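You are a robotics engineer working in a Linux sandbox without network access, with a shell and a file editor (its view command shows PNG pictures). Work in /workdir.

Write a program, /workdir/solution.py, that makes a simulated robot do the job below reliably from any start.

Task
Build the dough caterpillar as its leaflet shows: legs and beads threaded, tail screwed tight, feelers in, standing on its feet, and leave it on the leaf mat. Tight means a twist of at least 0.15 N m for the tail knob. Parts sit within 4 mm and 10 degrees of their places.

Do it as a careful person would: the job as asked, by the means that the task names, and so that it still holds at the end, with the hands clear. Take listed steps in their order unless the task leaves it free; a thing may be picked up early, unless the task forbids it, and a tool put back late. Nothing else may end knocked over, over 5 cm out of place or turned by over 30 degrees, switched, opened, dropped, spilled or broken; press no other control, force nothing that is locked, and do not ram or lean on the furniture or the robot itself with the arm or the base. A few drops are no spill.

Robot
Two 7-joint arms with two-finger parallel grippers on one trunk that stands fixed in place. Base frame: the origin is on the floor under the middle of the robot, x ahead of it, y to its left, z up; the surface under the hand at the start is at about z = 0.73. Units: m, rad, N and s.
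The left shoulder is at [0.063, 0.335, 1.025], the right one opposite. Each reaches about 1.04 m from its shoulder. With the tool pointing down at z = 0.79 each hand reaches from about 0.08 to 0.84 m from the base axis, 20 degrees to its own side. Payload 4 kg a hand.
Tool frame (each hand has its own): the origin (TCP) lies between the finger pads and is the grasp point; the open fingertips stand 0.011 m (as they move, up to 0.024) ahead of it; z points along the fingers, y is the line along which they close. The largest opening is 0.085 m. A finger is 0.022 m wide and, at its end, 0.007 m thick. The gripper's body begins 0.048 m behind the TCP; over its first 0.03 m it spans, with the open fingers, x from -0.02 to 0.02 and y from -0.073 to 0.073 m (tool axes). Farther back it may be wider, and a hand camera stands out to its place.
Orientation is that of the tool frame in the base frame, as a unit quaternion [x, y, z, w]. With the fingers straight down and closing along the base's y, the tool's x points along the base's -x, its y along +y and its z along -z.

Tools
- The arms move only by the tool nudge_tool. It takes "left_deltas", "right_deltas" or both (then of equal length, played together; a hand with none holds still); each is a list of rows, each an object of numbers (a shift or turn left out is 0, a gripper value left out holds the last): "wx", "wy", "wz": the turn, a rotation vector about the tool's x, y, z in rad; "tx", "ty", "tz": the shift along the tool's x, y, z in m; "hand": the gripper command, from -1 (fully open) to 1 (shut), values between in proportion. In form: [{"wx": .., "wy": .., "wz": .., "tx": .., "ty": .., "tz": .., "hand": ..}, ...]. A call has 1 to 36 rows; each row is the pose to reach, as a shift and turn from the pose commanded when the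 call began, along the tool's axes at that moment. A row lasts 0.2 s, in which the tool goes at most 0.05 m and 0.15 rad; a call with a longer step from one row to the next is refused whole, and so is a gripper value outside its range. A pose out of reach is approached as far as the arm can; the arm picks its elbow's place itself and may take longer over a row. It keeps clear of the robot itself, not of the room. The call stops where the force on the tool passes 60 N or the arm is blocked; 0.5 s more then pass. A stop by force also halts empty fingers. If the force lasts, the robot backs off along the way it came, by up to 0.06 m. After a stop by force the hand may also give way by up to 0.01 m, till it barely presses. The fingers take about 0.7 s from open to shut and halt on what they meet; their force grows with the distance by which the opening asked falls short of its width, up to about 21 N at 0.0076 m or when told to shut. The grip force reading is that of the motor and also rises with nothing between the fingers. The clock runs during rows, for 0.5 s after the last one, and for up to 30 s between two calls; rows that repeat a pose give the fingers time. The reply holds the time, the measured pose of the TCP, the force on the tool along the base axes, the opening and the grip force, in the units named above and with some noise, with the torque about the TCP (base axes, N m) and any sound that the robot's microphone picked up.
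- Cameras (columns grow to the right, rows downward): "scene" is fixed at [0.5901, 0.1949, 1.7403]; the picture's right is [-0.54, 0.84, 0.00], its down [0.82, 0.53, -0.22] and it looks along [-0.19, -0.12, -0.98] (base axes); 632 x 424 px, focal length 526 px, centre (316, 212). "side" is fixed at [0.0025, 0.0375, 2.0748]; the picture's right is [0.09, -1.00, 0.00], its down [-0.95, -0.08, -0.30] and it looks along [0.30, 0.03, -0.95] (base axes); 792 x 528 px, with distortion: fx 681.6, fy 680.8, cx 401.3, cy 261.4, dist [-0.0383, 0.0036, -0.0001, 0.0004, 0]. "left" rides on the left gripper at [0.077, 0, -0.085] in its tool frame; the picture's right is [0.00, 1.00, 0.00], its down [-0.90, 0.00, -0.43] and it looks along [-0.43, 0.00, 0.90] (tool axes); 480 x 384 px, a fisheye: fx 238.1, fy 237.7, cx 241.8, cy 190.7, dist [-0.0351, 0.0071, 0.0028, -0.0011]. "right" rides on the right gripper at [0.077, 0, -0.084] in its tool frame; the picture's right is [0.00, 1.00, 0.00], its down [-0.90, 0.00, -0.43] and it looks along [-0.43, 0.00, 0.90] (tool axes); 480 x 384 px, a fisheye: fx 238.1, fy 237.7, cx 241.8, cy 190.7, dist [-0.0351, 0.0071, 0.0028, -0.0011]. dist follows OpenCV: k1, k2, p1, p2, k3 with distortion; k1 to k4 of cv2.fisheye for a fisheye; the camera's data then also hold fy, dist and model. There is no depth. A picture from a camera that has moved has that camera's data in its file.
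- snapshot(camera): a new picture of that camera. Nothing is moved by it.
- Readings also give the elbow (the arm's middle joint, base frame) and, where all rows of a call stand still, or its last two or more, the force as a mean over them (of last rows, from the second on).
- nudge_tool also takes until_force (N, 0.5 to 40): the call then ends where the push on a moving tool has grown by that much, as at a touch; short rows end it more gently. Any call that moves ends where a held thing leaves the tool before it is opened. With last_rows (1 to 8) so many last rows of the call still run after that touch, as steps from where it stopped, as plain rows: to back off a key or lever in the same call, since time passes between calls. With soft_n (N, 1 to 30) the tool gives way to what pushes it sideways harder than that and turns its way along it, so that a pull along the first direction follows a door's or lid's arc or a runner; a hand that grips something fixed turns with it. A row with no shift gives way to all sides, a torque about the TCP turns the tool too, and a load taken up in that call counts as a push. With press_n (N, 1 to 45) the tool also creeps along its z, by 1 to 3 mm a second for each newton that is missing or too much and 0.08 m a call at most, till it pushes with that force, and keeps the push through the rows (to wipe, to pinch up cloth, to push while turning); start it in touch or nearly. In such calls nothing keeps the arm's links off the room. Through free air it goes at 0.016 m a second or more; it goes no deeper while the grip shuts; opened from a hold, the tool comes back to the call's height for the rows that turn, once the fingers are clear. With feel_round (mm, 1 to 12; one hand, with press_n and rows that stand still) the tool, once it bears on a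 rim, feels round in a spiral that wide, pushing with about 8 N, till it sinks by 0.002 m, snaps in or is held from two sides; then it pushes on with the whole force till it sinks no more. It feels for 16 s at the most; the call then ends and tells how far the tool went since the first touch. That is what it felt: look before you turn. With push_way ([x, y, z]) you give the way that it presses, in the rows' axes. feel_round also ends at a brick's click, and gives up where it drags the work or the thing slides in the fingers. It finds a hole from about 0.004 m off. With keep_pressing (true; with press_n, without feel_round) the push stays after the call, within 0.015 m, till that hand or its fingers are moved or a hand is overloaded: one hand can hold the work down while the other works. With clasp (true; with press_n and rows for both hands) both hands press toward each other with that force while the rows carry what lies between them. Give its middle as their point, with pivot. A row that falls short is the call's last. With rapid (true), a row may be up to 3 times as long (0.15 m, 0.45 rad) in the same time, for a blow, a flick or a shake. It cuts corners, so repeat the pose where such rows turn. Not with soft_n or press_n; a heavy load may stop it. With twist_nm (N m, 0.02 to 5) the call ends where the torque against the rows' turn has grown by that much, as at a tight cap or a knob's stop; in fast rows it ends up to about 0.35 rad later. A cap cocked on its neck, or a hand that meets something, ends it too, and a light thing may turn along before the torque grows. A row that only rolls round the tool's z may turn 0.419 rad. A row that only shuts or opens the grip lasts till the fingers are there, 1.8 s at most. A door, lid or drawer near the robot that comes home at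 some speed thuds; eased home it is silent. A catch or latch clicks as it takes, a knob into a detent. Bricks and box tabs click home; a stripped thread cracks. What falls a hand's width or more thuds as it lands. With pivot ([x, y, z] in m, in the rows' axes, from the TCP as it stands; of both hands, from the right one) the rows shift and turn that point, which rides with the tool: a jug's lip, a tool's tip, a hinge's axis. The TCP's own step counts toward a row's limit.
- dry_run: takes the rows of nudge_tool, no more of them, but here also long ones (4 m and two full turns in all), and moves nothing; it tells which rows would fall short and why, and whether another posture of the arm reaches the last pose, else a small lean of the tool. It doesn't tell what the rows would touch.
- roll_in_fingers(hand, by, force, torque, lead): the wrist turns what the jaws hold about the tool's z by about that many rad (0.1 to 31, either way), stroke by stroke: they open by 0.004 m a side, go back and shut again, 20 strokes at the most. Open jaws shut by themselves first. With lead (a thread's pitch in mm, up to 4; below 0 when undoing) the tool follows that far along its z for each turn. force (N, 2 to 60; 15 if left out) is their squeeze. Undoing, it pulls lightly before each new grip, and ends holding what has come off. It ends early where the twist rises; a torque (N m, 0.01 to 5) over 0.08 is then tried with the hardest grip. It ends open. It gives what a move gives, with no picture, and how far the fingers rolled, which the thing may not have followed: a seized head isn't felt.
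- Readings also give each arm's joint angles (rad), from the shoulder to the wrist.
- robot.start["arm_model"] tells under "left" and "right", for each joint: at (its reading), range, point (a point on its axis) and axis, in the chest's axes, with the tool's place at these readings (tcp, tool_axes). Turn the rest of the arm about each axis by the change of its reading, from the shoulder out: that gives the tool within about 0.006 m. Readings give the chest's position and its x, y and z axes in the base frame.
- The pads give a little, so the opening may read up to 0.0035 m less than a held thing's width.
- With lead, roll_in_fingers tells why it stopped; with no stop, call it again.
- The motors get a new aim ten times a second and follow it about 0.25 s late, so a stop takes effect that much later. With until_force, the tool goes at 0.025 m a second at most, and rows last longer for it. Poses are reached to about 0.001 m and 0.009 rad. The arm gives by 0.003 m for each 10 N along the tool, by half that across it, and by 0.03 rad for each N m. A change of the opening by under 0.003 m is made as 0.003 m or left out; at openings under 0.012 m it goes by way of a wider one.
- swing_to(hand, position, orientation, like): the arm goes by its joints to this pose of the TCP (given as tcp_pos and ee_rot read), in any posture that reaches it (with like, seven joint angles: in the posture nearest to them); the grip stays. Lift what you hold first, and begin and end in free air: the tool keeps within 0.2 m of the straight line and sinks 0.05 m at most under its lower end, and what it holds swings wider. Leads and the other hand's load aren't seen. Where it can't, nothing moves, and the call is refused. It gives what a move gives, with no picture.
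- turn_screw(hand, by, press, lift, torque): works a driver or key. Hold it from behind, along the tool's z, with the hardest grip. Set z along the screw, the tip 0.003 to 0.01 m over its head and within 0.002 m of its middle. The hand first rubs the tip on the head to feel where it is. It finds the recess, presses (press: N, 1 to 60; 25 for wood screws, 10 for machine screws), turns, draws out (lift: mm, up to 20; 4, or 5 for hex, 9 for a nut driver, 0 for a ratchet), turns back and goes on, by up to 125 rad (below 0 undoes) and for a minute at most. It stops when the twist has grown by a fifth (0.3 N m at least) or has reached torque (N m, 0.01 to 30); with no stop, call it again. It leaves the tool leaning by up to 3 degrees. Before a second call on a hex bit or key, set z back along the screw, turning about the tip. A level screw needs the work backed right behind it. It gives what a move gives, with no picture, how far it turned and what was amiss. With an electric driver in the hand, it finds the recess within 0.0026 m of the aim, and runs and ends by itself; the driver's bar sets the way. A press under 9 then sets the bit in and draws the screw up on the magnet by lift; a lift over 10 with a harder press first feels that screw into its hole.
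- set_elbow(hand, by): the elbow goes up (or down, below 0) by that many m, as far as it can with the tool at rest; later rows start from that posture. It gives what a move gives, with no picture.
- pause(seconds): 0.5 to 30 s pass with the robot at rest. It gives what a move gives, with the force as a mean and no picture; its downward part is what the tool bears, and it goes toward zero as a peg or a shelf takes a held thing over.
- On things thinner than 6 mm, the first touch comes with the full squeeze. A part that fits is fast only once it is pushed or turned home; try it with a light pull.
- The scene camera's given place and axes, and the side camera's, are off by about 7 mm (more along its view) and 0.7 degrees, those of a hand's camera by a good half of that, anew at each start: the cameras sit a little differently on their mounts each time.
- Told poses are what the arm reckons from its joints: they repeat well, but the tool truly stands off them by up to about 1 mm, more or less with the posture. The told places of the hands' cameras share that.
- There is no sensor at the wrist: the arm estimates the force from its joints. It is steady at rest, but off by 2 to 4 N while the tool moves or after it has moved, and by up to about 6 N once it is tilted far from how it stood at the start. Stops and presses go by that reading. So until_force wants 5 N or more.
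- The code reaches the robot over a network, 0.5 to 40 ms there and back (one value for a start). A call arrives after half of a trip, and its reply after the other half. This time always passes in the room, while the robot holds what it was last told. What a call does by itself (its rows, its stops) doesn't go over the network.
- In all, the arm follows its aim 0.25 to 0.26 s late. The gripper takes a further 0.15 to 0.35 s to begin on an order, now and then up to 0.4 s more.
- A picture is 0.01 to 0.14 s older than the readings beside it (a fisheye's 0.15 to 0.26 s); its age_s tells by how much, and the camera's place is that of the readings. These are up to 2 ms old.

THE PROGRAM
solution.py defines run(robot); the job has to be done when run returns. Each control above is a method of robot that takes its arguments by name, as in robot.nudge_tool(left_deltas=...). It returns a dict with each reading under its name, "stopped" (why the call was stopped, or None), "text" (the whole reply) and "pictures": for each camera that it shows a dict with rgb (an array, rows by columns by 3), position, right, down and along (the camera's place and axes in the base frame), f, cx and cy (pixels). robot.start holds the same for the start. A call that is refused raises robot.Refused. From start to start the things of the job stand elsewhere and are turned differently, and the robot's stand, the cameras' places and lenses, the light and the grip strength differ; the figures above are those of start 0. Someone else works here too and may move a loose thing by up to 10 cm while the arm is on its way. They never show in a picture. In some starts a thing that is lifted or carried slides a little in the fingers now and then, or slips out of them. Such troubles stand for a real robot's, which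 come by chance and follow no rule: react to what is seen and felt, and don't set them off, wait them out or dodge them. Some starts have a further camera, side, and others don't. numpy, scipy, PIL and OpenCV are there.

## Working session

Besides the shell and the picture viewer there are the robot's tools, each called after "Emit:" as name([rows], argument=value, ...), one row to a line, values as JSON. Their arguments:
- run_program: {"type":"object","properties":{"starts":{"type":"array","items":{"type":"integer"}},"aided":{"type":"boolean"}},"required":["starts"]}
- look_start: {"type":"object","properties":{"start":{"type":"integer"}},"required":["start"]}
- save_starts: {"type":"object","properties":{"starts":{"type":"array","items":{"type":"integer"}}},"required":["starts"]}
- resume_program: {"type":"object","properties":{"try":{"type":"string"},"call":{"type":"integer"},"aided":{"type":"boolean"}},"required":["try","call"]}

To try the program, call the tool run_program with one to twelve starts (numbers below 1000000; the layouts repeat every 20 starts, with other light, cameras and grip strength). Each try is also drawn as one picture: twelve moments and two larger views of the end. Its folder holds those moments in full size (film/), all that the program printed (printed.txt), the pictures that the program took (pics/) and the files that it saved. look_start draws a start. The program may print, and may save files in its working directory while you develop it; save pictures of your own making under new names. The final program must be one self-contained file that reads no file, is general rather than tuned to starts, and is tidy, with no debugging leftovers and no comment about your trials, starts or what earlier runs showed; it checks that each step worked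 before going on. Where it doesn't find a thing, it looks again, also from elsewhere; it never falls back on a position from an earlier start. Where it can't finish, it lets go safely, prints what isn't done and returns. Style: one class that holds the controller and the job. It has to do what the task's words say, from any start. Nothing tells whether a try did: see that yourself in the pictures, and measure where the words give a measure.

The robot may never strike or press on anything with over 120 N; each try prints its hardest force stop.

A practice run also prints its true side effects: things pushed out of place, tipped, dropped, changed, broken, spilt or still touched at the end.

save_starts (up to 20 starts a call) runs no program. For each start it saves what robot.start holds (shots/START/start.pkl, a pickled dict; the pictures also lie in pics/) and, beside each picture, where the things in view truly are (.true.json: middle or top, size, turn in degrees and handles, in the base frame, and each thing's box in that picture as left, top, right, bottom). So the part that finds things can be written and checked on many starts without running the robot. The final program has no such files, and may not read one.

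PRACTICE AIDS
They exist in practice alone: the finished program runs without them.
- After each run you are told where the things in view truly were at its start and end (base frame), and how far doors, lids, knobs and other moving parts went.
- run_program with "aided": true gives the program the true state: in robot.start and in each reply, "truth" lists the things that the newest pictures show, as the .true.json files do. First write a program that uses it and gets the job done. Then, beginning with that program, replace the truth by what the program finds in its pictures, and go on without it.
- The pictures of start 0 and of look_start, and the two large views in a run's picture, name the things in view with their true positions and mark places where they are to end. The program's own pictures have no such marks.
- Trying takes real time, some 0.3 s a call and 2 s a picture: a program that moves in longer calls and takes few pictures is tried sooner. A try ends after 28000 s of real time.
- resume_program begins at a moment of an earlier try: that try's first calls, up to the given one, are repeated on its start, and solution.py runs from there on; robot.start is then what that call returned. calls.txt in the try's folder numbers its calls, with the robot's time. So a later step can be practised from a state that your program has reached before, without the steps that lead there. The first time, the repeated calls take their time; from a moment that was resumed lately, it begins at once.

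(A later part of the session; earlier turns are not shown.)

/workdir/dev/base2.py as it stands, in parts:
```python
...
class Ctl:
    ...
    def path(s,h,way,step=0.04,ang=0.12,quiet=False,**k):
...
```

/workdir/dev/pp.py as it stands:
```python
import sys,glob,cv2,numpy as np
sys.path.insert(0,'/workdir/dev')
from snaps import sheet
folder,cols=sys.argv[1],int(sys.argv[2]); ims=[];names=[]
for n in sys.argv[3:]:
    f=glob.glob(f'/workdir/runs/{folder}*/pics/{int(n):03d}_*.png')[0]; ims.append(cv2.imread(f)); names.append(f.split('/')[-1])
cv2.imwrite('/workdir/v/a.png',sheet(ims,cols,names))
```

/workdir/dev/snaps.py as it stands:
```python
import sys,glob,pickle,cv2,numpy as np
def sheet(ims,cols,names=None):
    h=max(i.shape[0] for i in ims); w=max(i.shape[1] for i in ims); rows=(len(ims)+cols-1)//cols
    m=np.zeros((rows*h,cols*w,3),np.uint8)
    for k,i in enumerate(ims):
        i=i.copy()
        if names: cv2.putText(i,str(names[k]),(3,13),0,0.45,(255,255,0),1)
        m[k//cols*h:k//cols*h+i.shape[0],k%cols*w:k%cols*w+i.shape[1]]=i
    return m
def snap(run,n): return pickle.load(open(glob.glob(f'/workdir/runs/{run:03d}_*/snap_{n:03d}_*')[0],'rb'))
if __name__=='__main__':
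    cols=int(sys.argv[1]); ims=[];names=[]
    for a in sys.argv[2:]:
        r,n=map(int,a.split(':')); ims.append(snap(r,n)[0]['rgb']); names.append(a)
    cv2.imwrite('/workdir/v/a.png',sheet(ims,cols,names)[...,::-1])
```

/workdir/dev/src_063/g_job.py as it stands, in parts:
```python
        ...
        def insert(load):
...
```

Emit:
run_program(starts=[74,75,76,77,78,79,80,81,82,83])

```text
start 74: the program ran to its end; ended at 1180 s after 679 calls; force stops 0; side effects: none; picture: runs/063_start74/film.png
truly, at the start (base frame, m): leaf mat top [0.535, 0.04, 0.732], turned -90.0 degrees; caterpillar head middle [0.552, 0.055, 0.864], turned 25.0 degrees; leg piece middle [0.357, 0.092, 0.735], turned -5.0 degrees; dough bead middle [0.325, 0.004, 0.748], turned 70.0 degrees; dough bead middle [0.486, 0.286, 0.748], turned 105.0 degrees; leg piece middle [0.333, -0.187, 0.735], turned -2.0 degrees; dough bead middle [0.379, -0.088, 0.748], turned 70.0 degrees; dough bead middle [0.348, 0.171, 0.748], turned 77.0 degrees; leg piece middle [0.375, 0.364, 0.735], turned 146.0 degrees; dough bead middle [0.542, -0.273, 0.748], turned 81.0 degrees; feeler middle [0.593, 0.334, 0.765], turned 69.0 degrees; feeler middle [0.576, 0.289, 0.765], turned 69.0 degrees; tail knob middle [0.658, -0.213, 0.747], turned -72.0 degrees; dough caterpillar leaflet middle [0.756, 0.09, 0.863], turned -90.0 degrees; feeler block middle [0.584, 0.311, 0.741], turned -111.0 degrees; door lever middle [0.089, 0.522, 1.021], turned to -0.0 degrees (shut 0.0, open 40.0)
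truly, at the end (base frame, m): leaf mat top [0.535, 0.04, 0.732], turned -90.0 degrees; caterpillar head middle [0.538, 0.048, 0.766], turned 178.0 degrees; leg piece middle [0.539, 0.134, 0.756], turned 40.0 degrees; dough bead middle [0.537, -0.006, 0.765], turned 0.0 degrees; dough bead middle [0.539, 0.076, 0.765], turned 0.0 degrees; leg piece middle [0.537, -0.029, 0.756], turned 135.0 degrees; dough bead middle [0.538, 0.03, 0.765], turned 179.0 degrees; dough bead middle [0.539, 0.111, 0.765], turned 0.0 degrees; leg piece middle [0.538, 0.053, 0.756], turned 94.0 degrees; dough bead middle [0.537, -0.052, 0.764], turned 180.0 degrees; feeler middle [0.555, 0.161, 0.803], turned 60.0 degrees; feeler middle [0.531, 0.162, 0.804], turned 59.0 degrees; tail knob middle [0.537, -0.087, 0.766], turned 0.0 degrees; feeler block middle [0.585, 0.312, 0.741], turned -111.0 degrees; heart middle [0.467, -0.383, 0.739], turned -80.0 degrees; door lever middle [0.089, 0.522, 1.021], turned to -0.0 degrees (shut 0.0, open 40.0)
truly, parts that move: door lever turns from 0 (shut) to 40 (open) degrees: -0 at the start, -0 to -0 on the way, -0 at the end
Setback: the right hand doesn't get hold of its part.
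Setback: the right hand doesn't get hold of its part.
The caterpillar is built and stands on the mat.

start 75: the program ran to its end; ended at 1153 s after 685 calls; force stops 0; side effects: none; picture: runs/063_start75/film.png
truly, at the start (base frame, m): leaf mat top [0.535, 0.04, 0.732], turned -90.0 degrees; caterpillar head middle [0.54, 0.096, 0.864], turned -17.0 degrees; leg piece middle [0.361, 0.121, 0.735], turned -34.0 degrees; dough bead middle [0.357, 0.012, 0.748], turned 78.0 degrees; dough bead middle [0.458, 0.29, 0.748], turned 68.0 degrees; leg piece middle [0.37, -0.215, 0.735], turned 30.0 degrees; dough bead middle [0.351, -0.102, 0.748], turned 110.0 degrees; dough bead middle [0.342, 0.213, 0.748], turned 83.0 degrees; leg piece middle [0.376, 0.342, 0.735], turned 145.0 degrees; dough bead middle [0.489, -0.232, 0.748], turned 80.0 degrees; feeler middle [0.545, 0.356, 0.765], turned 88.0 degrees; feeler middle [0.543, 0.308, 0.765], turned 88.0 degrees; tail knob middle [0.614, -0.201, 0.747], turned -74.0 degrees; feeler block middle [0.544, 0.332, 0.741], turned -92.0 degrees; door lever middle [0.088, 0.522, 1.021], turned to -0.0 degrees (shut 0.0, open 40.0); dough caterpillar leaflet middle [0.754, 0.096, 0.863], turned -89.0 degrees
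truly, at the end (base frame, m): leaf mat top [0.535, 0.04, 0.732], turned -90.0 degrees; caterpillar head middle [0.54, 0.047, 0.766], turned 178.0 degrees; leg piece middle [0.537, -0.031, 0.756], turned -93.0 degrees; dough bead middle [0.543, 0.11, 0.764], turned -2.0 degrees; dough bead middle [0.536, -0.054, 0.764], turned -2.0 degrees; leg piece middle [0.54, 0.051, 0.756], turned -99.0 degrees; dough bead middle [0.54, 0.028, 0.765], turned -2.0 degrees; dough bead middle [0.538, -0.008, 0.764], turned -2.0 degrees; leg piece middle [0.543, 0.133, 0.756], turned -79.0 degrees; dough bead middle [0.541, 0.074, 0.764], turned -2.0 degrees; feeler middle [0.56, 0.161, 0.802], turned 28.0 degrees; feeler middle [0.537, 0.161, 0.804], turned 87.0 degrees; tail knob middle [0.535, -0.088, 0.766], turned 178.0 degrees; feeler block middle [0.544, 0.333, 0.741], turned -92.0 degrees; heart middle [0.467, -0.383, 0.739], turned -80.0 degrees; door lever middle [0.088, 0.522, 1.021], turned to -0.0 degrees (shut 0.0, open 40.0)
truly, parts that move: door lever turns from 0 (shut) to 40 (open) degrees: -0 at the start, -0 to -0 on the way, -0 at the end
Setback: the right hand doesn't get hold of its part.
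The caterpillar is built and stands on the mat.

start 76: the program ran to its end; ended at 2321 s after 1174 calls; force stops 0; side effects: none; picture: runs/063_start76/film.png
truly, at the start (base frame, m): leaf mat top [0.535, 0.04, 0.732], turned -90.0 degrees; caterpillar head middle [0.503, 0.014, 0.864], turned 10.0 degrees; leg piece middle [0.364, 0.091, 0.735], turned -16.0 degrees; dough bead middle [0.361, -0.034, 0.748], turned 76.0 degrees; dough bead middle [0.437, 0.336, 0.748], turned 76.0 degrees; leg piece middle [0.337, -0.201, 0.735], turned 18.0 degrees; dough bead middle [0.352, -0.116, 0.748], turned 96.0 degrees; dough bead middle [0.373, 0.203, 0.748], turned 91.0 degrees; leg piece middle [0.349, 0.343, 0.735], turned 145.0 degrees; dough bead middle [0.464, -0.238, 0.748], turned 83.0 degrees; feeler middle [0.544, 0.356, 0.765], turned 70.0 degrees; feeler middle [0.528, 0.311, 0.765], turned 70.0 degrees; tail knob middle [0.534, -0.221, 0.747], turned -64.0 degrees; door lever middle [0.089, 0.522, 1.021], turned to -0.0 degrees (shut 0.0, open 40.0); feeler block middle [0.536, 0.334, 0.741], turned -110.0 degrees
truly, at the end (base frame, m): leaf mat top [0.535, 0.04, 0.732], turned -90.0 degrees; caterpillar head middle [0.489, 0.1, 0.864], turned -83.0 degrees; leg piece middle [0.491, 0.09, 0.779], turned -81.0 degrees; dough bead middle [0.489, 0.1, 0.802], turned 55.0 degrees; dough bead middle [0.49, 0.1, 0.966], turned 75.0 degrees; leg piece middle [0.489, 0.089, 0.943], turned -90.0 degrees; dough bead middle [0.49, 0.1, 0.884], turned -14.0 degrees; dough bead middle [0.489, 0.099, 0.92], turned -81.0 degrees; leg piece middle [0.491, 0.09, 0.861], turned -80.0 degrees; dough bead middle [0.49, 0.1, 0.838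], turned -125.0 degrees; feeler middle [0.544, 0.356, 0.765], turned 70.0 degrees; feeler middle [0.528, 0.311, 0.765], turned 70.0 degrees; tail knob middle [0.534, -0.221, 0.747], turned -64.0 degrees; feeler block middle [0.536, 0.334, 0.741], turned -110.0 degrees; heart middle [0.467, -0.383, 0.739], turned -80.0 degrees; door lever middle [0.089, 0.522, 1.021], turned to -0.0 degrees (shut 0.0, open 40.0)
truly, parts that move: door lever turns from 0 (shut) to 40 (open) degrees: -0 at the start, -0 to -0 on the way, -0 at the end; gift box left inner wall turns from 90 (shut) to 0 (open) degrees: 0 at the start, 0 to 0 on the way, 0 at the end
Setback: the head isn't where it was.
Setback: the head isn't where it was.
Setback: the head isn't where it was.
Setback: the head isn't where it was.
Setback: no head is to be seen.
Setback: no head is to be seen.
Setback: no head is to be seen.
Setback: no head is to be seen.
Setback: no head is to be seen.
Setback: no head is to be seen.
Setback: no head is to be seen.
Setback: no head is to be seen.
Setback: no head is to be seen.
Not done: setting up the head, threading the legs and beads, putting on the tail knob, screwing the tail tight, standing it on its feet, putting in the feelers

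start 77: the program ran to its end; ended at 1294 s after 765 calls; force stops 0; side effects: none; picture: runs/063_start77/film.png
truly, at the start (base frame, m): leaf mat top [0.535, 0.04, 0.732], turned -90.0 degrees; caterpillar head middle [0.519, 0.085, 0.864], turned 17.0 degrees; leg piece middle [0.344, 0.105, 0.735], turned -12.0 degrees; dough bead middle [0.321, 0.011, 0.748], turned 110.0 degrees; dough bead middle [0.456, 0.286, 0.748], turned 90.0 degrees; leg piece middle [0.364, -0.249, 0.735], turned 53.0 degrees; dough bead middle [0.362, -0.107, 0.748], turned 86.0 degrees; dough bead middle [0.383, 0.212, 0.748], turned 60.0 degrees; leg piece middle [0.367, 0.32, 0.735], turned 140.0 degrees; dough bead middle [0.478, -0.249, 0.748], turned 121.0 degrees; feeler middle [0.556, 0.343, 0.765], turned 53.0 degrees; feeler middle [0.527, 0.305, 0.765], turned 53.0 degrees; tail knob middle [0.693, -0.203, 0.747], turned -86.0 degrees; door lever middle [0.088, 0.522, 1.021], turned to -0.0 degrees (shut 0.0, open 40.0); feeler block middle [0.542, 0.324, 0.741], turned -127.0 degrees
truly, at the end (base frame, m): leaf mat top [0.535, 0.04, 0.732], turned -90.0 degrees; caterpillar head middle [0.535, 0.05, 0.765], turned 173.0 degrees; leg piece middle [0.535, 0.135, 0.756], turned 92.0 degrees; dough bead middle [0.535, 0.113, 0.764], turned 0.0 degrees; dough bead middle [0.535, -0.051, 0.764], turned -180.0 degrees; leg piece middle [0.535, -0.028, 0.756], turned 84.0 degrees; dough bead middle [0.535, 0.031, 0.765], turned 0.0 degrees; dough bead middle [0.535, -0.005, 0.764], turned -180.0 degrees; leg piece middle [0.535, 0.054, 0.756], turned 99.0 degrees; dough bead middle [0.535, 0.077, 0.764], turned -180.0 degrees; feeler middle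 [0.546, 0.163, 0.803], turned -30.0 degrees; feeler middle [0.523, 0.163, 0.803], turned 60.0 degrees; tail knob middle [0.535, -0.086, 0.765], turned 0.0 degrees; feeler block middle [0.542, 0.324, 0.741], turned -127.0 degrees; heart middle [0.467, -0.383, 0.739], turned -80.0 degrees; door lever middle [0.088, 0.522, 1.021], turned to -0.0 degrees (shut 0.0, open 40.0)
truly, parts that move: door lever turns from 0 (shut) to 40 (open) degrees: -0 at the start, -0 to -0 on the way, -0 at the end; gift box left inner wall turns from 90 (shut) to 0 (open) degrees: 0 at the start, 0 to 0 on the way, 0 at the end
Setback: the right hand doesn't get hold of its part.
Setback: the right hand doesn't get hold of its part.
Setback: the left hand met something on its way to a grasp.
Setback: the left hand met something on its way to a grasp.
The caterpillar is built and stands on the mat.

start 78: the program ran to its end; ended at 1339 s after 793 calls; force stops 0; side effects: none; picture: runs/063_start78/film.png
truly, at the start (base frame, m): leaf mat top [0.535, 0.04, 0.732], turned -90.0 degrees; caterpillar head middle [0.547, 0.07, 0.864], turned 6.0 degrees; leg piece middle [0.359, 0.082, 0.735], turned 9.0 degrees; dough bead middle [0.379, -0.008, 0.748], turned 121.0 degrees; dough bead middle [0.433, 0.305, 0.748], turned 67.0 degrees; leg piece middle [0.33, -0.205, 0.735], turned 27.0 degrees; dough bead middle [0.323, -0.105, 0.748], turned 123.0 degrees; dough bead middle [0.329, 0.172, 0.748], turned 111.0 degrees; leg piece middle [0.352, 0.31, 0.735], turned 170.0 degrees; dough bead middle [0.462, -0.236, 0.748], turned 72.0 degrees; feeler middle [0.537, 0.382, 0.765], turned 103.0 degrees; feeler middle [0.548, 0.335, 0.765], turned 103.0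 degrees; tail knob middle [0.645, -0.206, 0.747], turned -81.0 degrees; feeler block middle [0.543, 0.358, 0.741], turned -77.0 degrees; door lever middle [0.089, 0.522, 1.021], turned to -0.0 degrees (shut 0.0, open 40.0)
truly, at the end (base frame, m): leaf mat top [0.535, 0.04, 0.732], turned -90.0 degrees; caterpillar head middle [0.534, 0.049, 0.766], turned 180.0 degrees; leg piece middle [0.535, 0.135, 0.756], turned -92.0 degrees; dough bead middle [0.533, -0.006, 0.764], turned -1.0 degrees; dough bead middle [0.533, -0.052, 0.764], turned -1.0 degrees; leg piece middle [0.533, -0.029, 0.756], turned -91.0 degrees; dough bead middle [0.533, 0.03, 0.764], turned -1.0 degrees; dough bead middle [0.535, 0.112, 0.764], turned -1.0 degrees; leg piece middle [0.535, 0.053, 0.756], turned -89.0 degrees; dough bead middle [0.534, 0.076, 0.764], turned -1.0 degrees; feeler middle [0.552, 0.162, 0.802], turned 59.0 degrees; feeler middle [0.528, 0.163, 0.804], turned 89.0 degrees; tail knob middle [0.532, -0.087, 0.766], turned -1.0 degrees; feeler block middle [0.542, 0.359, 0.741], turned -77.0 degrees; heart middle [0.467, -0.383, 0.739], turned -80.0 degrees; door lever middle [0.089, 0.522, 1.021], turned to -0.0 degrees (shut 0.0, open 40.0)
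truly, parts that move: door lever turns from 0 (shut) to 40 (open) degrees: -0 at the start, -0 to -0 on the way, -0 at the end; gift box left inner wall turns from 90 (shut) to 0 (open) degrees: 0 at the start, 0 to 0 on the way, 0 at the end
Setback: the right hand met something on its way to a grasp.
Setback: the right hand met something on its way to a grasp.
Setback: the right hand doesn't get hold of its part.
Setback: the left hand doesn't get hold of its part.
Setback: the right hand met something on its way to a grasp.
The caterpillar is built and stands on the mat.

start 79: the program ran to its end; ended at 1522 s after 846 calls; force stops 0; side effects: none; picture: runs/063_start79/film.png
truly, at the start (base frame, m): leaf mat top [0.535, 0.04, 0.732], turned -90.0 degrees; caterpillar head middle [0.571, 0.072, 0.864], turned 11.0 degrees; leg piece middle [0.38, 0.086, 0.735], turned -16.0 degrees; dough bead middle [0.377, 0.005, 0.748], turned 104.0 degrees; dough bead middle [0.494, 0.331, 0.748], turned 75.0 degrees; leg piece middle [0.317, -0.205, 0.735], turned 25.0 degrees; dough bead middle [0.367, -0.112, 0.748], turned 81.0 degrees; dough bead middle [0.378, 0.184, 0.748], turned 84.0 degrees; leg piece middle [0.362, 0.357, 0.735], turned 174.0 degrees; dough bead middle [0.494, -0.225, 0.748], turned 84.0 degrees; feeler middle [0.727, 0.312, 0.765], turned 59.0 degrees; feeler middle [0.702, 0.271, 0.765], turned 59.0 degrees; tail knob middle [0.58, -0.224, 0.747], turned -92.0 degrees; dough caterpillar leaflet middle [0.749, 0.007, 0.863], turned -90.0 degrees; feeler block middle [0.714, 0.291, 0.741], turned -121.0 degrees; heart middle [0.467, -0.383, 0.739], turned -80.0 degrees
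truly, at the end (base frame, m): leaf mat top [0.535, 0.04, 0.732], turned -90.0 degrees; caterpillar head middle [0.538, 0.049, 0.766], turned 178.0 degrees; leg piece middle [0.54, 0.135, 0.756], turned 81.0 degrees; dough bead middle [0.539, 0.112, 0.765], turned -1.0 degrees; dough bead middle [0.535, -0.052, 0.764], turned -2.0 degrees; leg piece middle [0.536, -0.029, 0.756], turned 98.0 degrees; dough bead middle [0.537, 0.03, 0.764], turned -1.0 degrees; dough bead middle [0.536, -0.006, 0.765], turned -1.0 degrees; leg piece middle [0.538, 0.053, 0.756], turned 88.0 degrees; dough bead middle [0.538, 0.076, 0.765], turned -2.0 degrees; feeler middle [0.556, 0.162, 0.802], turned 28.0 degrees; feeler middle [0.533, 0.163, 0.804], turned 58.0 degrees; tail knob middle [0.534, -0.086, 0.766], turned 179.0 degrees; heart middle [0.467, -0.383, 0.739], turned -80.0 degrees; dough caterpillar leaflet middle [0.749, 0.007, 0.863], turned -90.0 degrees; door lever middle [0.089, 0.522, 1.021], turned to -0.0 degrees (shut 0.0, open 40.0)
truly, parts that move: door lever turns from 0 (shut) to 40 (open) degrees: -0 at the start, -0 to -0 on the way, -0 at the end; gift box left inner wall turns from 90 (shut) to 0 (open) degrees: 0 at the start, 0 to 0 on the way, 0 at the end
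Setback: the right hand doesn't get hold of its part.
Setback: the right hand doesn't get hold of its part.
Setback: the right hand met something on its way to a grasp.
Setback: the left hand met something on its way to a grasp.
Setback: the right hand doesn't get hold of its part.
Setback: the left hand met something on its way to a grasp.
Setback: the left hand doesn't get hold of its part.
The caterpillar is built and stands on the mat.

start 80: the program ran to its end; ended at 1396 s after 817 calls; force stops 0; side effects: none; picture: runs/063_start80/film.png
truly, at the start (base frame, m): leaf mat top [0.535, 0.04, 0.732], turned -90.0 degrees; caterpillar head middle [0.524, -0.005, 0.864], turned -6.0 degrees; leg piece middle [0.357, 0.102, 0.735], turned -11.0 degrees; dough bead middle [0.356, -0.029, 0.748], turned 95.0 degrees; dough bead middle [0.44, 0.284, 0.748], turned 97.0 degrees; leg piece middle [0.337, -0.226, 0.735], turned -5.0 degrees; dough bead middle [0.379, -0.119, 0.748], turned 86.0 degrees; dough bead middle [0.315, 0.179, 0.748], turned 64.0 degrees; leg piece middle [0.366, 0.314, 0.735], turned -172.0 degrees; dough bead middle [0.504, -0.218, 0.748], turned 91.0 degrees; feeler middle [0.559, 0.361, 0.765], turned 104.0 degrees; feeler middle [0.571, 0.314, 0.765], turned 104.0 degrees; tail knob middle [0.619, -0.203, 0.747], turned -69.0 degrees; feeler block middle [0.565, 0.338, 0.741], turned -76.0 degrees; door lever middle [0.088, 0.522, 1.021], turned to -0.0 degrees (shut 0.0, open 40.0)
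truly, at the end (base frame, m): leaf mat top [0.535, 0.04, 0.732], turned -90.0 degrees; caterpillar head middle [0.536, 0.048, 0.766], turned 180.0 degrees; leg piece middle [0.536, 0.134, 0.756], turned -19.0 degrees; dough bead middle [0.536, -0.007, 0.765], turned 0.0 degrees; dough bead middle [0.535, -0.053, 0.764], turned 180.0 degrees; leg piece middle [0.535, -0.03, 0.756], turned -109.0 degrees; dough bead middle [0.536, 0.029, 0.765], turned 0.0 degrees; dough bead middle [0.536, 0.111, 0.764], turned 0.0 degrees; leg piece middle [0.536, 0.052, 0.756], turned -82.0 degrees; dough bead middle [0.536, 0.075, 0.764], turned 5.0 degrees; feeler middle [0.553, 0.162, 0.802], turned 59.0 degrees; feeler middle [0.53, 0.162, 0.804], turned 89.0 degrees; tail knob middle [0.535, -0.087, 0.766], turned 0.0 degrees; feeler block middle [0.564, 0.339, 0.741], turned -76.0 degrees; heart middle [0.467, -0.383, 0.739], turned -80.0 degrees; door lever middle [0.088, 0.522, 1.021], turned to -0.0 degrees (shut 0.0, open 40.0)
truly, parts that move: door lever turns from 0 (shut) to 40 (open) degrees: -0 at the start, -0 to -0 on the way, -0 at the end; gift box left inner wall turns from 90 (shut) to 0 (open) degrees: 0 at the start, 0 to 0 on the way, 0 at the end
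Setback: the right hand met something on its way to a grasp.
Setback: the right hand met something on its way to a grasp.
Setback: the right hand doesn't get hold of its part.
Setback: the left hand met something on its way to a grasp.
The caterpillar is built and stands on the mat.

start 81: the program ran to its end; ended at 1520 s after 859 calls; force stops 0; side effects: none; picture: runs/063_start81/film.png
truly, at the start (base frame, m): leaf mat top [0.535, 0.04, 0.732], turned -90.0 degrees; caterpillar head middle [0.506, 0.079, 0.864], turned 24.0 degrees; leg piece middle [0.355, 0.091, 0.735], turned -37.0 degrees; dough bead middle [0.316, 0.009, 0.748], turned 88.0 degrees; dough bead middle [0.558, 0.318, 0.748], turned 84.0 degrees; leg piece middle [0.346, -0.2, 0.735], turned 35.0 degrees; dough bead middle [0.377, -0.03, 0.748], turned 90.0 degrees; dough bead middle [0.331, 0.192, 0.748], turned 122.0 degrees; leg piece middle [0.451, 0.362, 0.735], turned 134.0 degrees; dough bead middle [0.376, -0.114, 0.748], turned 100.0 degrees; feeler middle [0.624, 0.358, 0.765], turned 108.0 degrees; feeler middle [0.638, 0.312, 0.765], turned 108.0 degrees; tail knob middle [0.605, -0.236, 0.747], turned -98.0 degrees; door lever middle [0.088, 0.522, 1.021], turned to -0.0 degrees (shut 0.0, open 40.0); feeler block middle [0.631, 0.335, 0.741], turned -72.0 degrees; dough caterpillar leaflet middle [0.763, 0.049, 0.863], turned -92.0 degrees
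truly, at the end (base frame, m): leaf mat top [0.535, 0.04, 0.732], turned -90.0 degrees; caterpillar head middle [0.536, 0.05, 0.766], turned 180.0 degrees; leg piece middle [0.536, 0.135, 0.756], turned 87.0 degrees; dough bead middle [0.536, -0.006, 0.765], turned 0.0 degrees; dough bead middle [0.535, -0.052, 0.765], turned 0.0 degrees; leg piece middle [0.536, 0.053, 0.756], turned 83.0 degrees; dough bead middle [0.536, 0.03, 0.765], turned 0.0 degrees; dough bead middle [0.536, 0.112, 0.766], turned 180.0 degrees; leg piece middle [0.536, -0.029, 0.756], turned 95.0 degrees; dough bead middle [0.536, 0.076, 0.766], turned 0.0 degrees; feeler middle [0.554, 0.163, 0.802], turned 89.0 degrees; feeler middle [0.531, 0.164, 0.805], turned 120.0 degrees; tail knob middle [0.535, -0.086, 0.766], turned 0.0 degrees; feeler block middle [0.631, 0.335, 0.741], turned -72.0 degrees; heart middle [0.467, -0.383, 0.739], turned -80.0 degrees; door lever middle [0.088, 0.522, 1.021], turned to -0.0 degrees (shut 0.0, open 40.0)
truly, parts that move: door lever turns from 0 (shut) to 40 (open) degrees: -0 at the start, -0 to -0 on the way, -0 at the end; gift box left inner wall turns from 90 (shut) to 0 (open) degrees: 0 at the start, 0 to 0 on the way, 0 at the end
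Setback: the right hand met something on its way to a grasp.
Setback: the right hand doesn't get hold of its part.
Setback: the right hand has lost its part.
Setback: the left hand doesn't get hold of its part.
Setback: the left hand met something on its way to a grasp.
Setback: the left hand met something on its way to a grasp.
Setback: no head is to be seen.
The caterpillar is built and stands on the mat.

start 82: the program ran to its end; ended at 1464 s after 871 calls; force stops 0; side effects: none; picture: runs/063_start82/film.png
truly, at the start (base frame, m): leaf mat top [0.535, 0.04, 0.732], turned -90.0 degrees; caterpillar head middle [0.541, 0.08, 0.864], turned -8.0 degrees; leg piece middle [0.334, 0.08, 0.735], turned -29.0 degrees; dough bead middle [0.357, -0.003, 0.748], turned 88.0 degrees; dough bead middle [0.479, 0.336, 0.748], turned 81.0 degrees; leg piece middle [0.375, -0.221, 0.735], turned 36.0 degrees; dough bead middle [0.356, -0.12, 0.748], turned 98.0 degrees; dough bead middle [0.338, 0.176, 0.748], turned 116.0 degrees; leg piece middle [0.394, 0.342, 0.735], turned -177.0 degrees; dough bead middle [0.479, -0.215, 0.748], turned 120.0 degrees; feeler middle [0.584, 0.366, 0.765], turned 56.0 degrees; feeler middle [0.557, 0.326, 0.765], turned 56.0 degrees; tail knob middle [0.632, -0.224, 0.747], turned -92.0 degrees; door lever middle [0.088, 0.522, 1.021], turned to -0.0 degrees (shut 0.0, open 40.0); feeler block middle [0.57, 0.346, 0.741], turned -124.0 degrees; dough caterpillar leaflet middle [0.768, 0.087, 0.863], turned -92.0 degrees
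truly, at the end (base frame, m): leaf mat top [0.535, 0.04, 0.732], turned -90.0 degrees; caterpillar head middle [0.538, 0.051, 0.766], turned 179.0 degrees; leg piece middle [0.54, 0.137, 0.756], turned 161.0 degrees; dough bead middle [0.54, 0.114, 0.765], turned -1.0 degrees; dough bead middle [0.536, -0.05, 0.765], turned -1.0 degrees; leg piece middle [0.539, 0.055, 0.756], turned 18.0 degrees; dough bead middle [0.538, 0.032, 0.765], turned 179.0 degrees; dough bead middle [0.537, -0.004, 0.765], turned -1.0 degrees; leg piece middle [0.537, -0.027, 0.756], turned -2.0 degrees; dough bead middle [0.539, 0.078, 0.765], turned -1.0 degrees; feeler middle [0.559, 0.163, 0.801], turned 29.0 degrees; feeler middle [0.536, 0.165, 0.805], turned 59.0 degrees; tail knob middle [0.535, -0.085, 0.766], turned -1.0 degrees; feeler block middle [0.57, 0.346, 0.741], turned -124.0 degrees; heart middle [0.467, -0.383, 0.739], turned -80.0 degrees; door lever middle [0.088, 0.522, 1.021], turned to -0.0 degrees (shut 0.0, open 40.0)
truly, parts that move: door lever turns from 0 (shut) to 40 (open) degrees: -0 at the start, -0 to -0 on the way, -0 at the end
Setback: the right hand has lost its part.
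Setback: the right hand doesn't get hold of its part.
Setback: the right hand doesn't get hold of its part.
Setback: the left hand met something on its way to a grasp.
Setback: the right hand met something on its way to a grasp.
Setback: the right hand met something on its way to a grasp.
Setback: stopped in row 4 (left hand): the held thing left the tool; the commanded pose is now the measured one.
Setback: the left hand met something on its way to a grasp.
The caterpillar is built and stands on the mat.

start 83: the program ran to its end; ended at 1243 s after 737 calls; force stops 0; side effects: none; picture: runs/063_start83/film.png
truly, at the start (base frame, m): leaf mat top [0.535, 0.04, 0.732], turned -90.0 degrees; caterpillar head middle [0.51, 0.088, 0.864], turned 32.0 degrees; leg piece middle [0.346, 0.119, 0.735], turned -33.0 degrees; dough bead middle [0.373, -0.008, 0.748], turned 86.0 degrees; dough bead middle [0.433, 0.289, 0.748], turned 83.0 degrees; leg piece middle [0.337, -0.159, 0.735], turned 57.0 degrees; dough bead middle [0.318, -0.075, 0.748], turned 72.0 degrees; dough bead middle [0.333, 0.206, 0.748], turned 95.0 degrees; leg piece middle [0.461, 0.396, 0.735], turned 145.0 degrees; dough bead middle [0.496, -0.23, 0.748], turned 83.0 degrees; feeler middle [0.595, 0.376, 0.765], turned 61.0 degrees; feeler middle [0.571, 0.334, 0.765], turned 61.0 degrees; tail knob middle [0.595, -0.222, 0.747], turned -113.0 degrees; feeler block middle [0.583, 0.355, 0.741], turned -119.0 degrees; door lever middle [0.088, 0.522, 1.021], turned to -0.0 degrees (shut 0.0, open 40.0)
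truly, at the end (base frame, m): leaf mat top [0.535, 0.04, 0.732], turned -90.0 degrees; caterpillar head middle [0.534, 0.05, 0.765], turned 173.0 degrees; leg piece middle [0.535, 0.053, 0.756], turned 92.0 degrees; dough bead middle [0.534, 0.112, 0.764], turned 1.0 degrees; dough bead middle [0.536, -0.052, 0.764], turned 0.0 degrees; leg piece middle [0.533, 0.135, 0.756], turned 92.0 degrees; dough bead middle [0.535, 0.03, 0.764], turned 1.0 degrees; dough bead middle [0.535, -0.006, 0.764], turned 1.0 degrees; leg piece middle [0.535, -0.029, 0.756], turned 88.0 degrees; dough bead middle [0.534, 0.076, 0.764], turned 1.0 degrees; feeler middle [0.545, 0.163, 0.803], turned 30.0 degrees; feeler middle [0.522, 0.163, 0.803], turned 61.0 degrees; tail knob middle [0.536, -0.086, 0.765], turned 1.0 degrees; feeler block middle [0.583, 0.355, 0.741], turned -119.0 degrees; heart middle [0.467, -0.383, 0.739], turned -80.0 degrees; door lever middle [0.088, 0.522, 1.021], turned to -0.0 degrees (shut 0.0, open 40.0)
truly, parts that move: door lever turns from 0 (shut) to 40 (open) degrees: -0 at the start, -0 to -0 on the way, -0 at the end
Setback: the right hand doesn't get hold of its part.
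The caterpillar is built and stands on the mat.
```

```bash
cd /workdir; cat > dev/ends.py <<'EOF'
import sys,glob,cv2,numpy as np
sys.path.insert(0,'/workdir/dev')
from snaps import sheet
ims=[];names=[]
for d in sorted(glob.glob(f'/workdir/runs/{sys.argv[1]}_*')):
    f=sorted(glob.glob(d+'/pics/*_right.png'),key=lambda f:int(f.split('/')[-1].split('_')[0]))[-1]
    im=cv2.imread(f)[120:330,150:290]; im=cv2.resize(im,None,fx=2,fy=2,interpolation=cv2.INTER_CUBIC)
    ims.append((255*(im/255.)**0.8).astype('u1')); names.append(d[-7:])
cv2.imwrite('/workdir/v/b.png',sheet(ims,5,names))
EOF
python3 dev/ends.py 063; ls runs/063_start76/pics | grep png | sort -n | sed -n '1,200p' | tr '\n' ' '; echo; awk '{printf "%s:%s:%s ", $1,int($2),substr($4,1,2)}' runs/063_start76/calls.txt | tr ' ' '\n' | grep -v ':pa' | sed -n '330,470p' | tr '\n' ' '
```

```text
000_left.png 000_right.png 000_scene.png 000_side.png 016_left.png 018_right.png 020_left.png 022_right.png 028_left.png 040_right.png 055_left.png 057_right.png 063_left.png 074_right.png 089_left.png 091_right.png 096_left.png 108_right.png 122_left.png 124_right.png 129_left.png 138_left.png 140_right.png 145_left.png 155_right.png 169_left.png 171_right.png 175_left.png 185_left.png 187_right.png 191_left.png 202_right.png 215_left.png 217_right.png 221_left.png 231_right.png 244_left.png 246_right.png 251_left.png 259_left.png 261_right.png 266_left.png 276_right.png 288_left.png 290_right.png 295_left.png 305_right.png 317_left.png 319_right.png 324_left.png 333_right.png 346_left.png 348_right.png 352_left.png 361_left.png 363_right.png 367_left.png 377_right.png 389_left.png 391_right.png 396_left.png 405_right.png 418_left.png 420_right.png 424_left.png 433_right.png 446_left.png 448_right.png 452_left.png 458_right.png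 465_left.png 474_right.png 487_left.png 489_right.png 493_left.png 501_left.png 503_right.png 509_right.png 513_right.png 523_right.png 526_right.png 529_right.png 533_right.png 536_right.png 545_left.png 547_right.png 552_right.png 556_right.png 569_right.png 572_right.png 575_right.png 579_right.png 583_right.png 591_left.png 593_right.png 597_right.png 601_right.png 615_right.png 618_right.png 621_right.png 625_right.png 628_right.png 635_left.png 637_right.png 641_left.png 647_right.png 654_left.png 658_left.png 667_left.png 675_left.png 677_right.png 682_right.png 686_right.png 697_right.png 700_right.png 703_right.png 707_right.png 710_right.png 718_left.png 720_right.png 724_right.png 728_right.png 742_right.png 745_right.png 748_right.png 752_right.png 755_right.png 762_left.png 764_right.png 768_left.png 774_right.png 781_left.png 790_right.png 795_left.png 797_right.png 801_left.png 807_right.png 811_left.png 813_right.png 818_left.png 823_left.png 836_left.png 839_left.png 842_left.png 846_left.png 849_left.png 857_left.png 859_right.png 863_right.png 867_right.png 878_right.png 881_right.png 884_right.png 888_right.png 891_right.png 898_left.png 900_right.png 904_left.png 917_left.png 919_right.png 923_left.png 929_right.png 937_left.png 945_right.png 950_left.png 952_right.png 956_left.png 962_right.png 969_left.png 978_right.png 983_left.png 985_right.png 989_left.png 993_left.png 995_right.png 999_left.png 1005_right.png 1011_left.png 1016_left.png 1029_left.png 1032_left.png 1035_left.png 1039_left.png 1042_left.png 1049_left.png 1051_right.png 1055_left.png 1061_right.png 1068_left.png 1077_right.png 1082_left.png 1084_right.png 1088_left.png 1094_right.png 1101_left.png 1109_right.png 1114_left.png 1117_right.png 1121_left.png 1127_right.png 
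392:830:nu 393:834:nu 394:835:nu 396:836:sn 398:838:sn 399:841:nu 400:842:nu 402:843:sn 403:846:nu 404:847:nu 405:850:nu 406:851:nu 408:852:sn 409:856:nu 410:856:nu 411:862:nu 412:867:nu 414:868:sn 415:868:nu 416:871:nu 417:877:nu 418:880:nu 419:881:nu 420:884:sw 421:889:nu 423:890:sn 424:891:nu 425:894:nu 426:896:nu 427:897:nu 428:900:nu 429:901:nu 430:902:nu 431:906:nu 432:909:nu 433:910:nu 435:911:sn 437:912:sn 438:918:nu 439:923:nu 441:924:sn 442:924:nu 443:927:nu 444:933:nu 445:936:nu 446:937:nu 447:941:sw 449:942:sn 451:943:sn 452:951:nu 453:955:nu 454:957:nu 456:958:sn 457:959:nu 458:962:nu 460:963:sn 461:964:nu 462:965:nu 467:973:nu 468:974:nu 470:975:sn 471:977:nu 473:978:sn 474:980:nu 476:981:sn 477:982:nu 478:984:nu 480:985:sn 481:987:nu 483:988:sn 484:997:nu 485:998:nu 486:1001:nu 487:1006:nu 488:1010:nu 489:1011:nu 491:1012:sn 493:1013:sn 494:1024:nu 495:1027:nu 496:1028:nu 498:1030:sn 499:1031:nu 500:1034:nu 502:1035:sn 503:1035:nu 504:1037:nu 505:1038:nu 506:1038:nu 507:1041:nu 512:1049:nu 513:1051:nu 515:1052:sn 516:1054:nu 518:1055:sn 519:1056:nu 521:1057:sn 522:1058:nu 523:1060:nu 525:1061:sn 526:1063:nu 528:1064:sn 529:1072:nu 530:1073:nu 531:1076:nu 532:1082:nu 533:1085:nu 534:1086:nu 536:1087:sn 538:1088:sn 539:1099:nu 540:1101:nu 542:1102:sn 543:1103:nu 544:1106:nu 546:1107:sn 547:1108:nu 548:1109:nu 549:1110:nu 550:1111:nu 551:1114:nu 556:1123:nu 557:1125:nu 559:1126:sn 560:1128:nu 562:1129:sn 563:1131:nu 565:1132:sn 566:1133:nu 567:1134:nu 569:1135:sn 570:1138:nu 572:1139:sn 573:1145:nu 574:1146:nu 575:1149:nu 576:1151:nu 577:1153:nu 579:1154:sn 581:1155:sn 582:1159:nu 
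```

View /workdir/v/b.png

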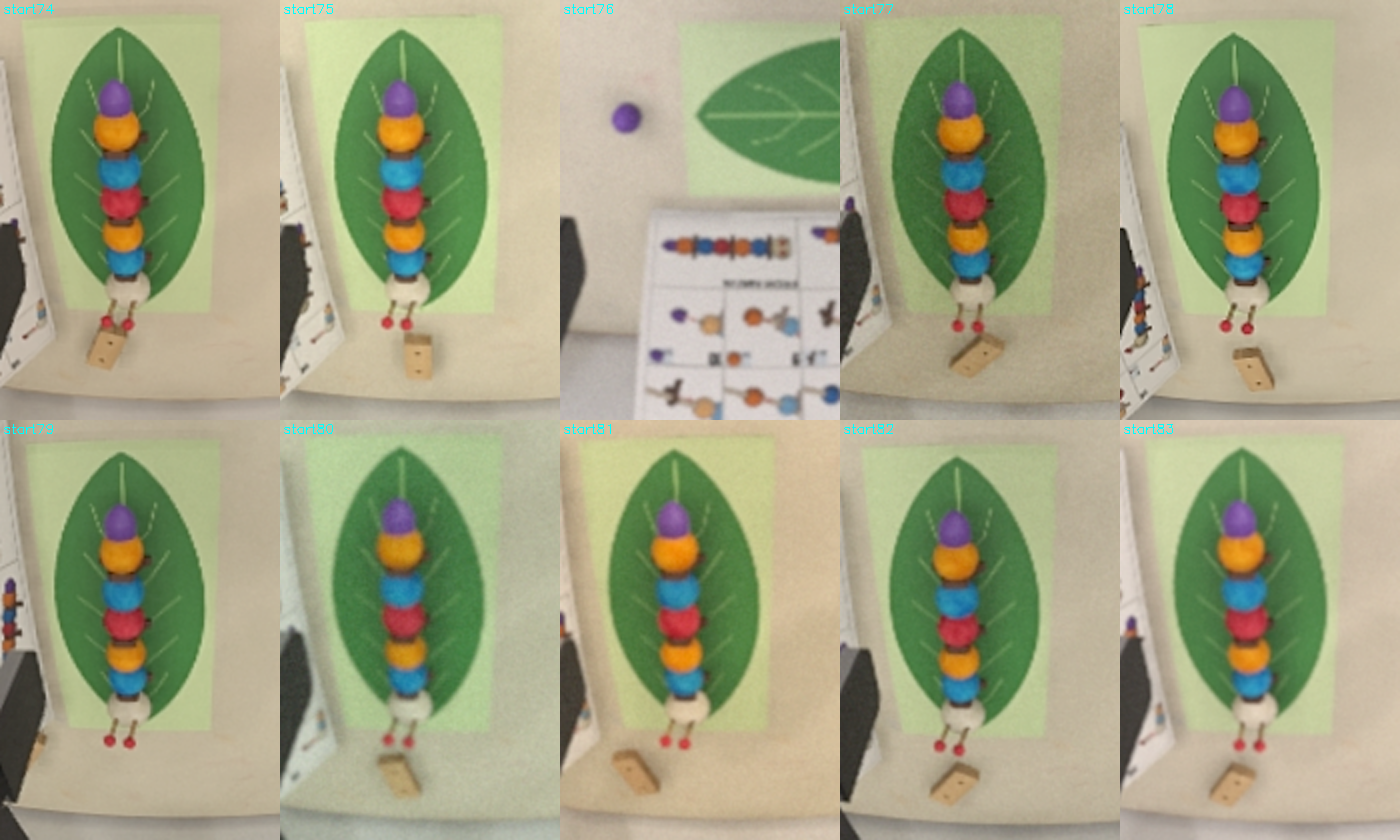

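View /workdir/runs/063_start76/film.png

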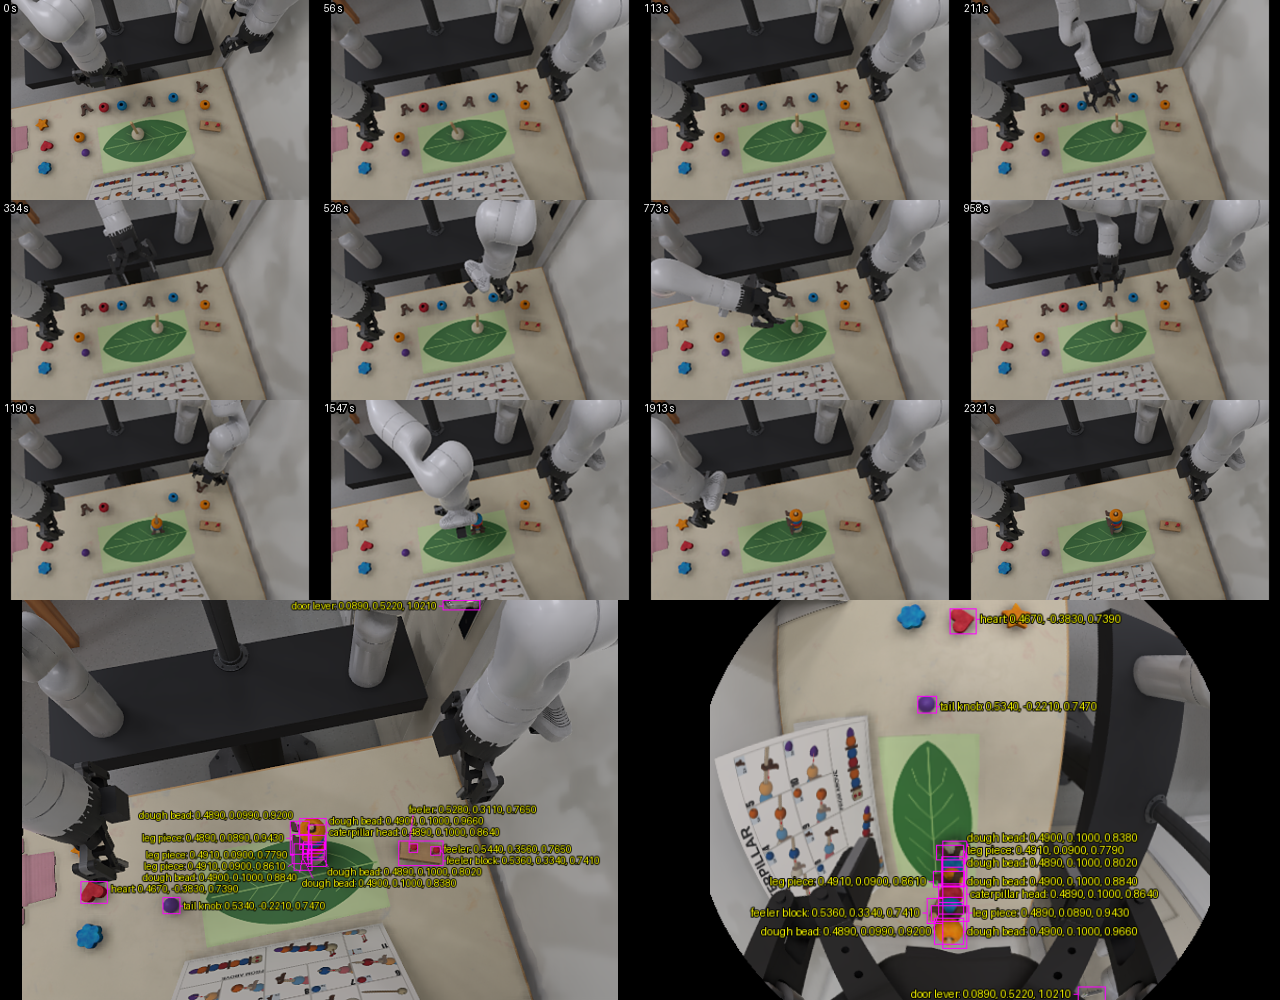

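```bash
cd /workdir; ls runs/063_start76/pics | grep png | sort -n | sed -n '200,260p' | tr '\n' ' '; python3 dev/pp.py 063_start76 3 28 63 96 129 1049 1051
```

```text
1127_right.png 1134_left.png 1142_right.png 1147_left.png 1149_right.png 1153_left.png 1159_right.png 1167_left.png 1175_right.png 1180_left.png 1182_right.png 1186_left.png 1192_right.png 1199_left.png 1207_right.png 1213_left.png 1215_right.png 1219_left.png 1225_right.png 1232_left.png 1240_right.png 
```

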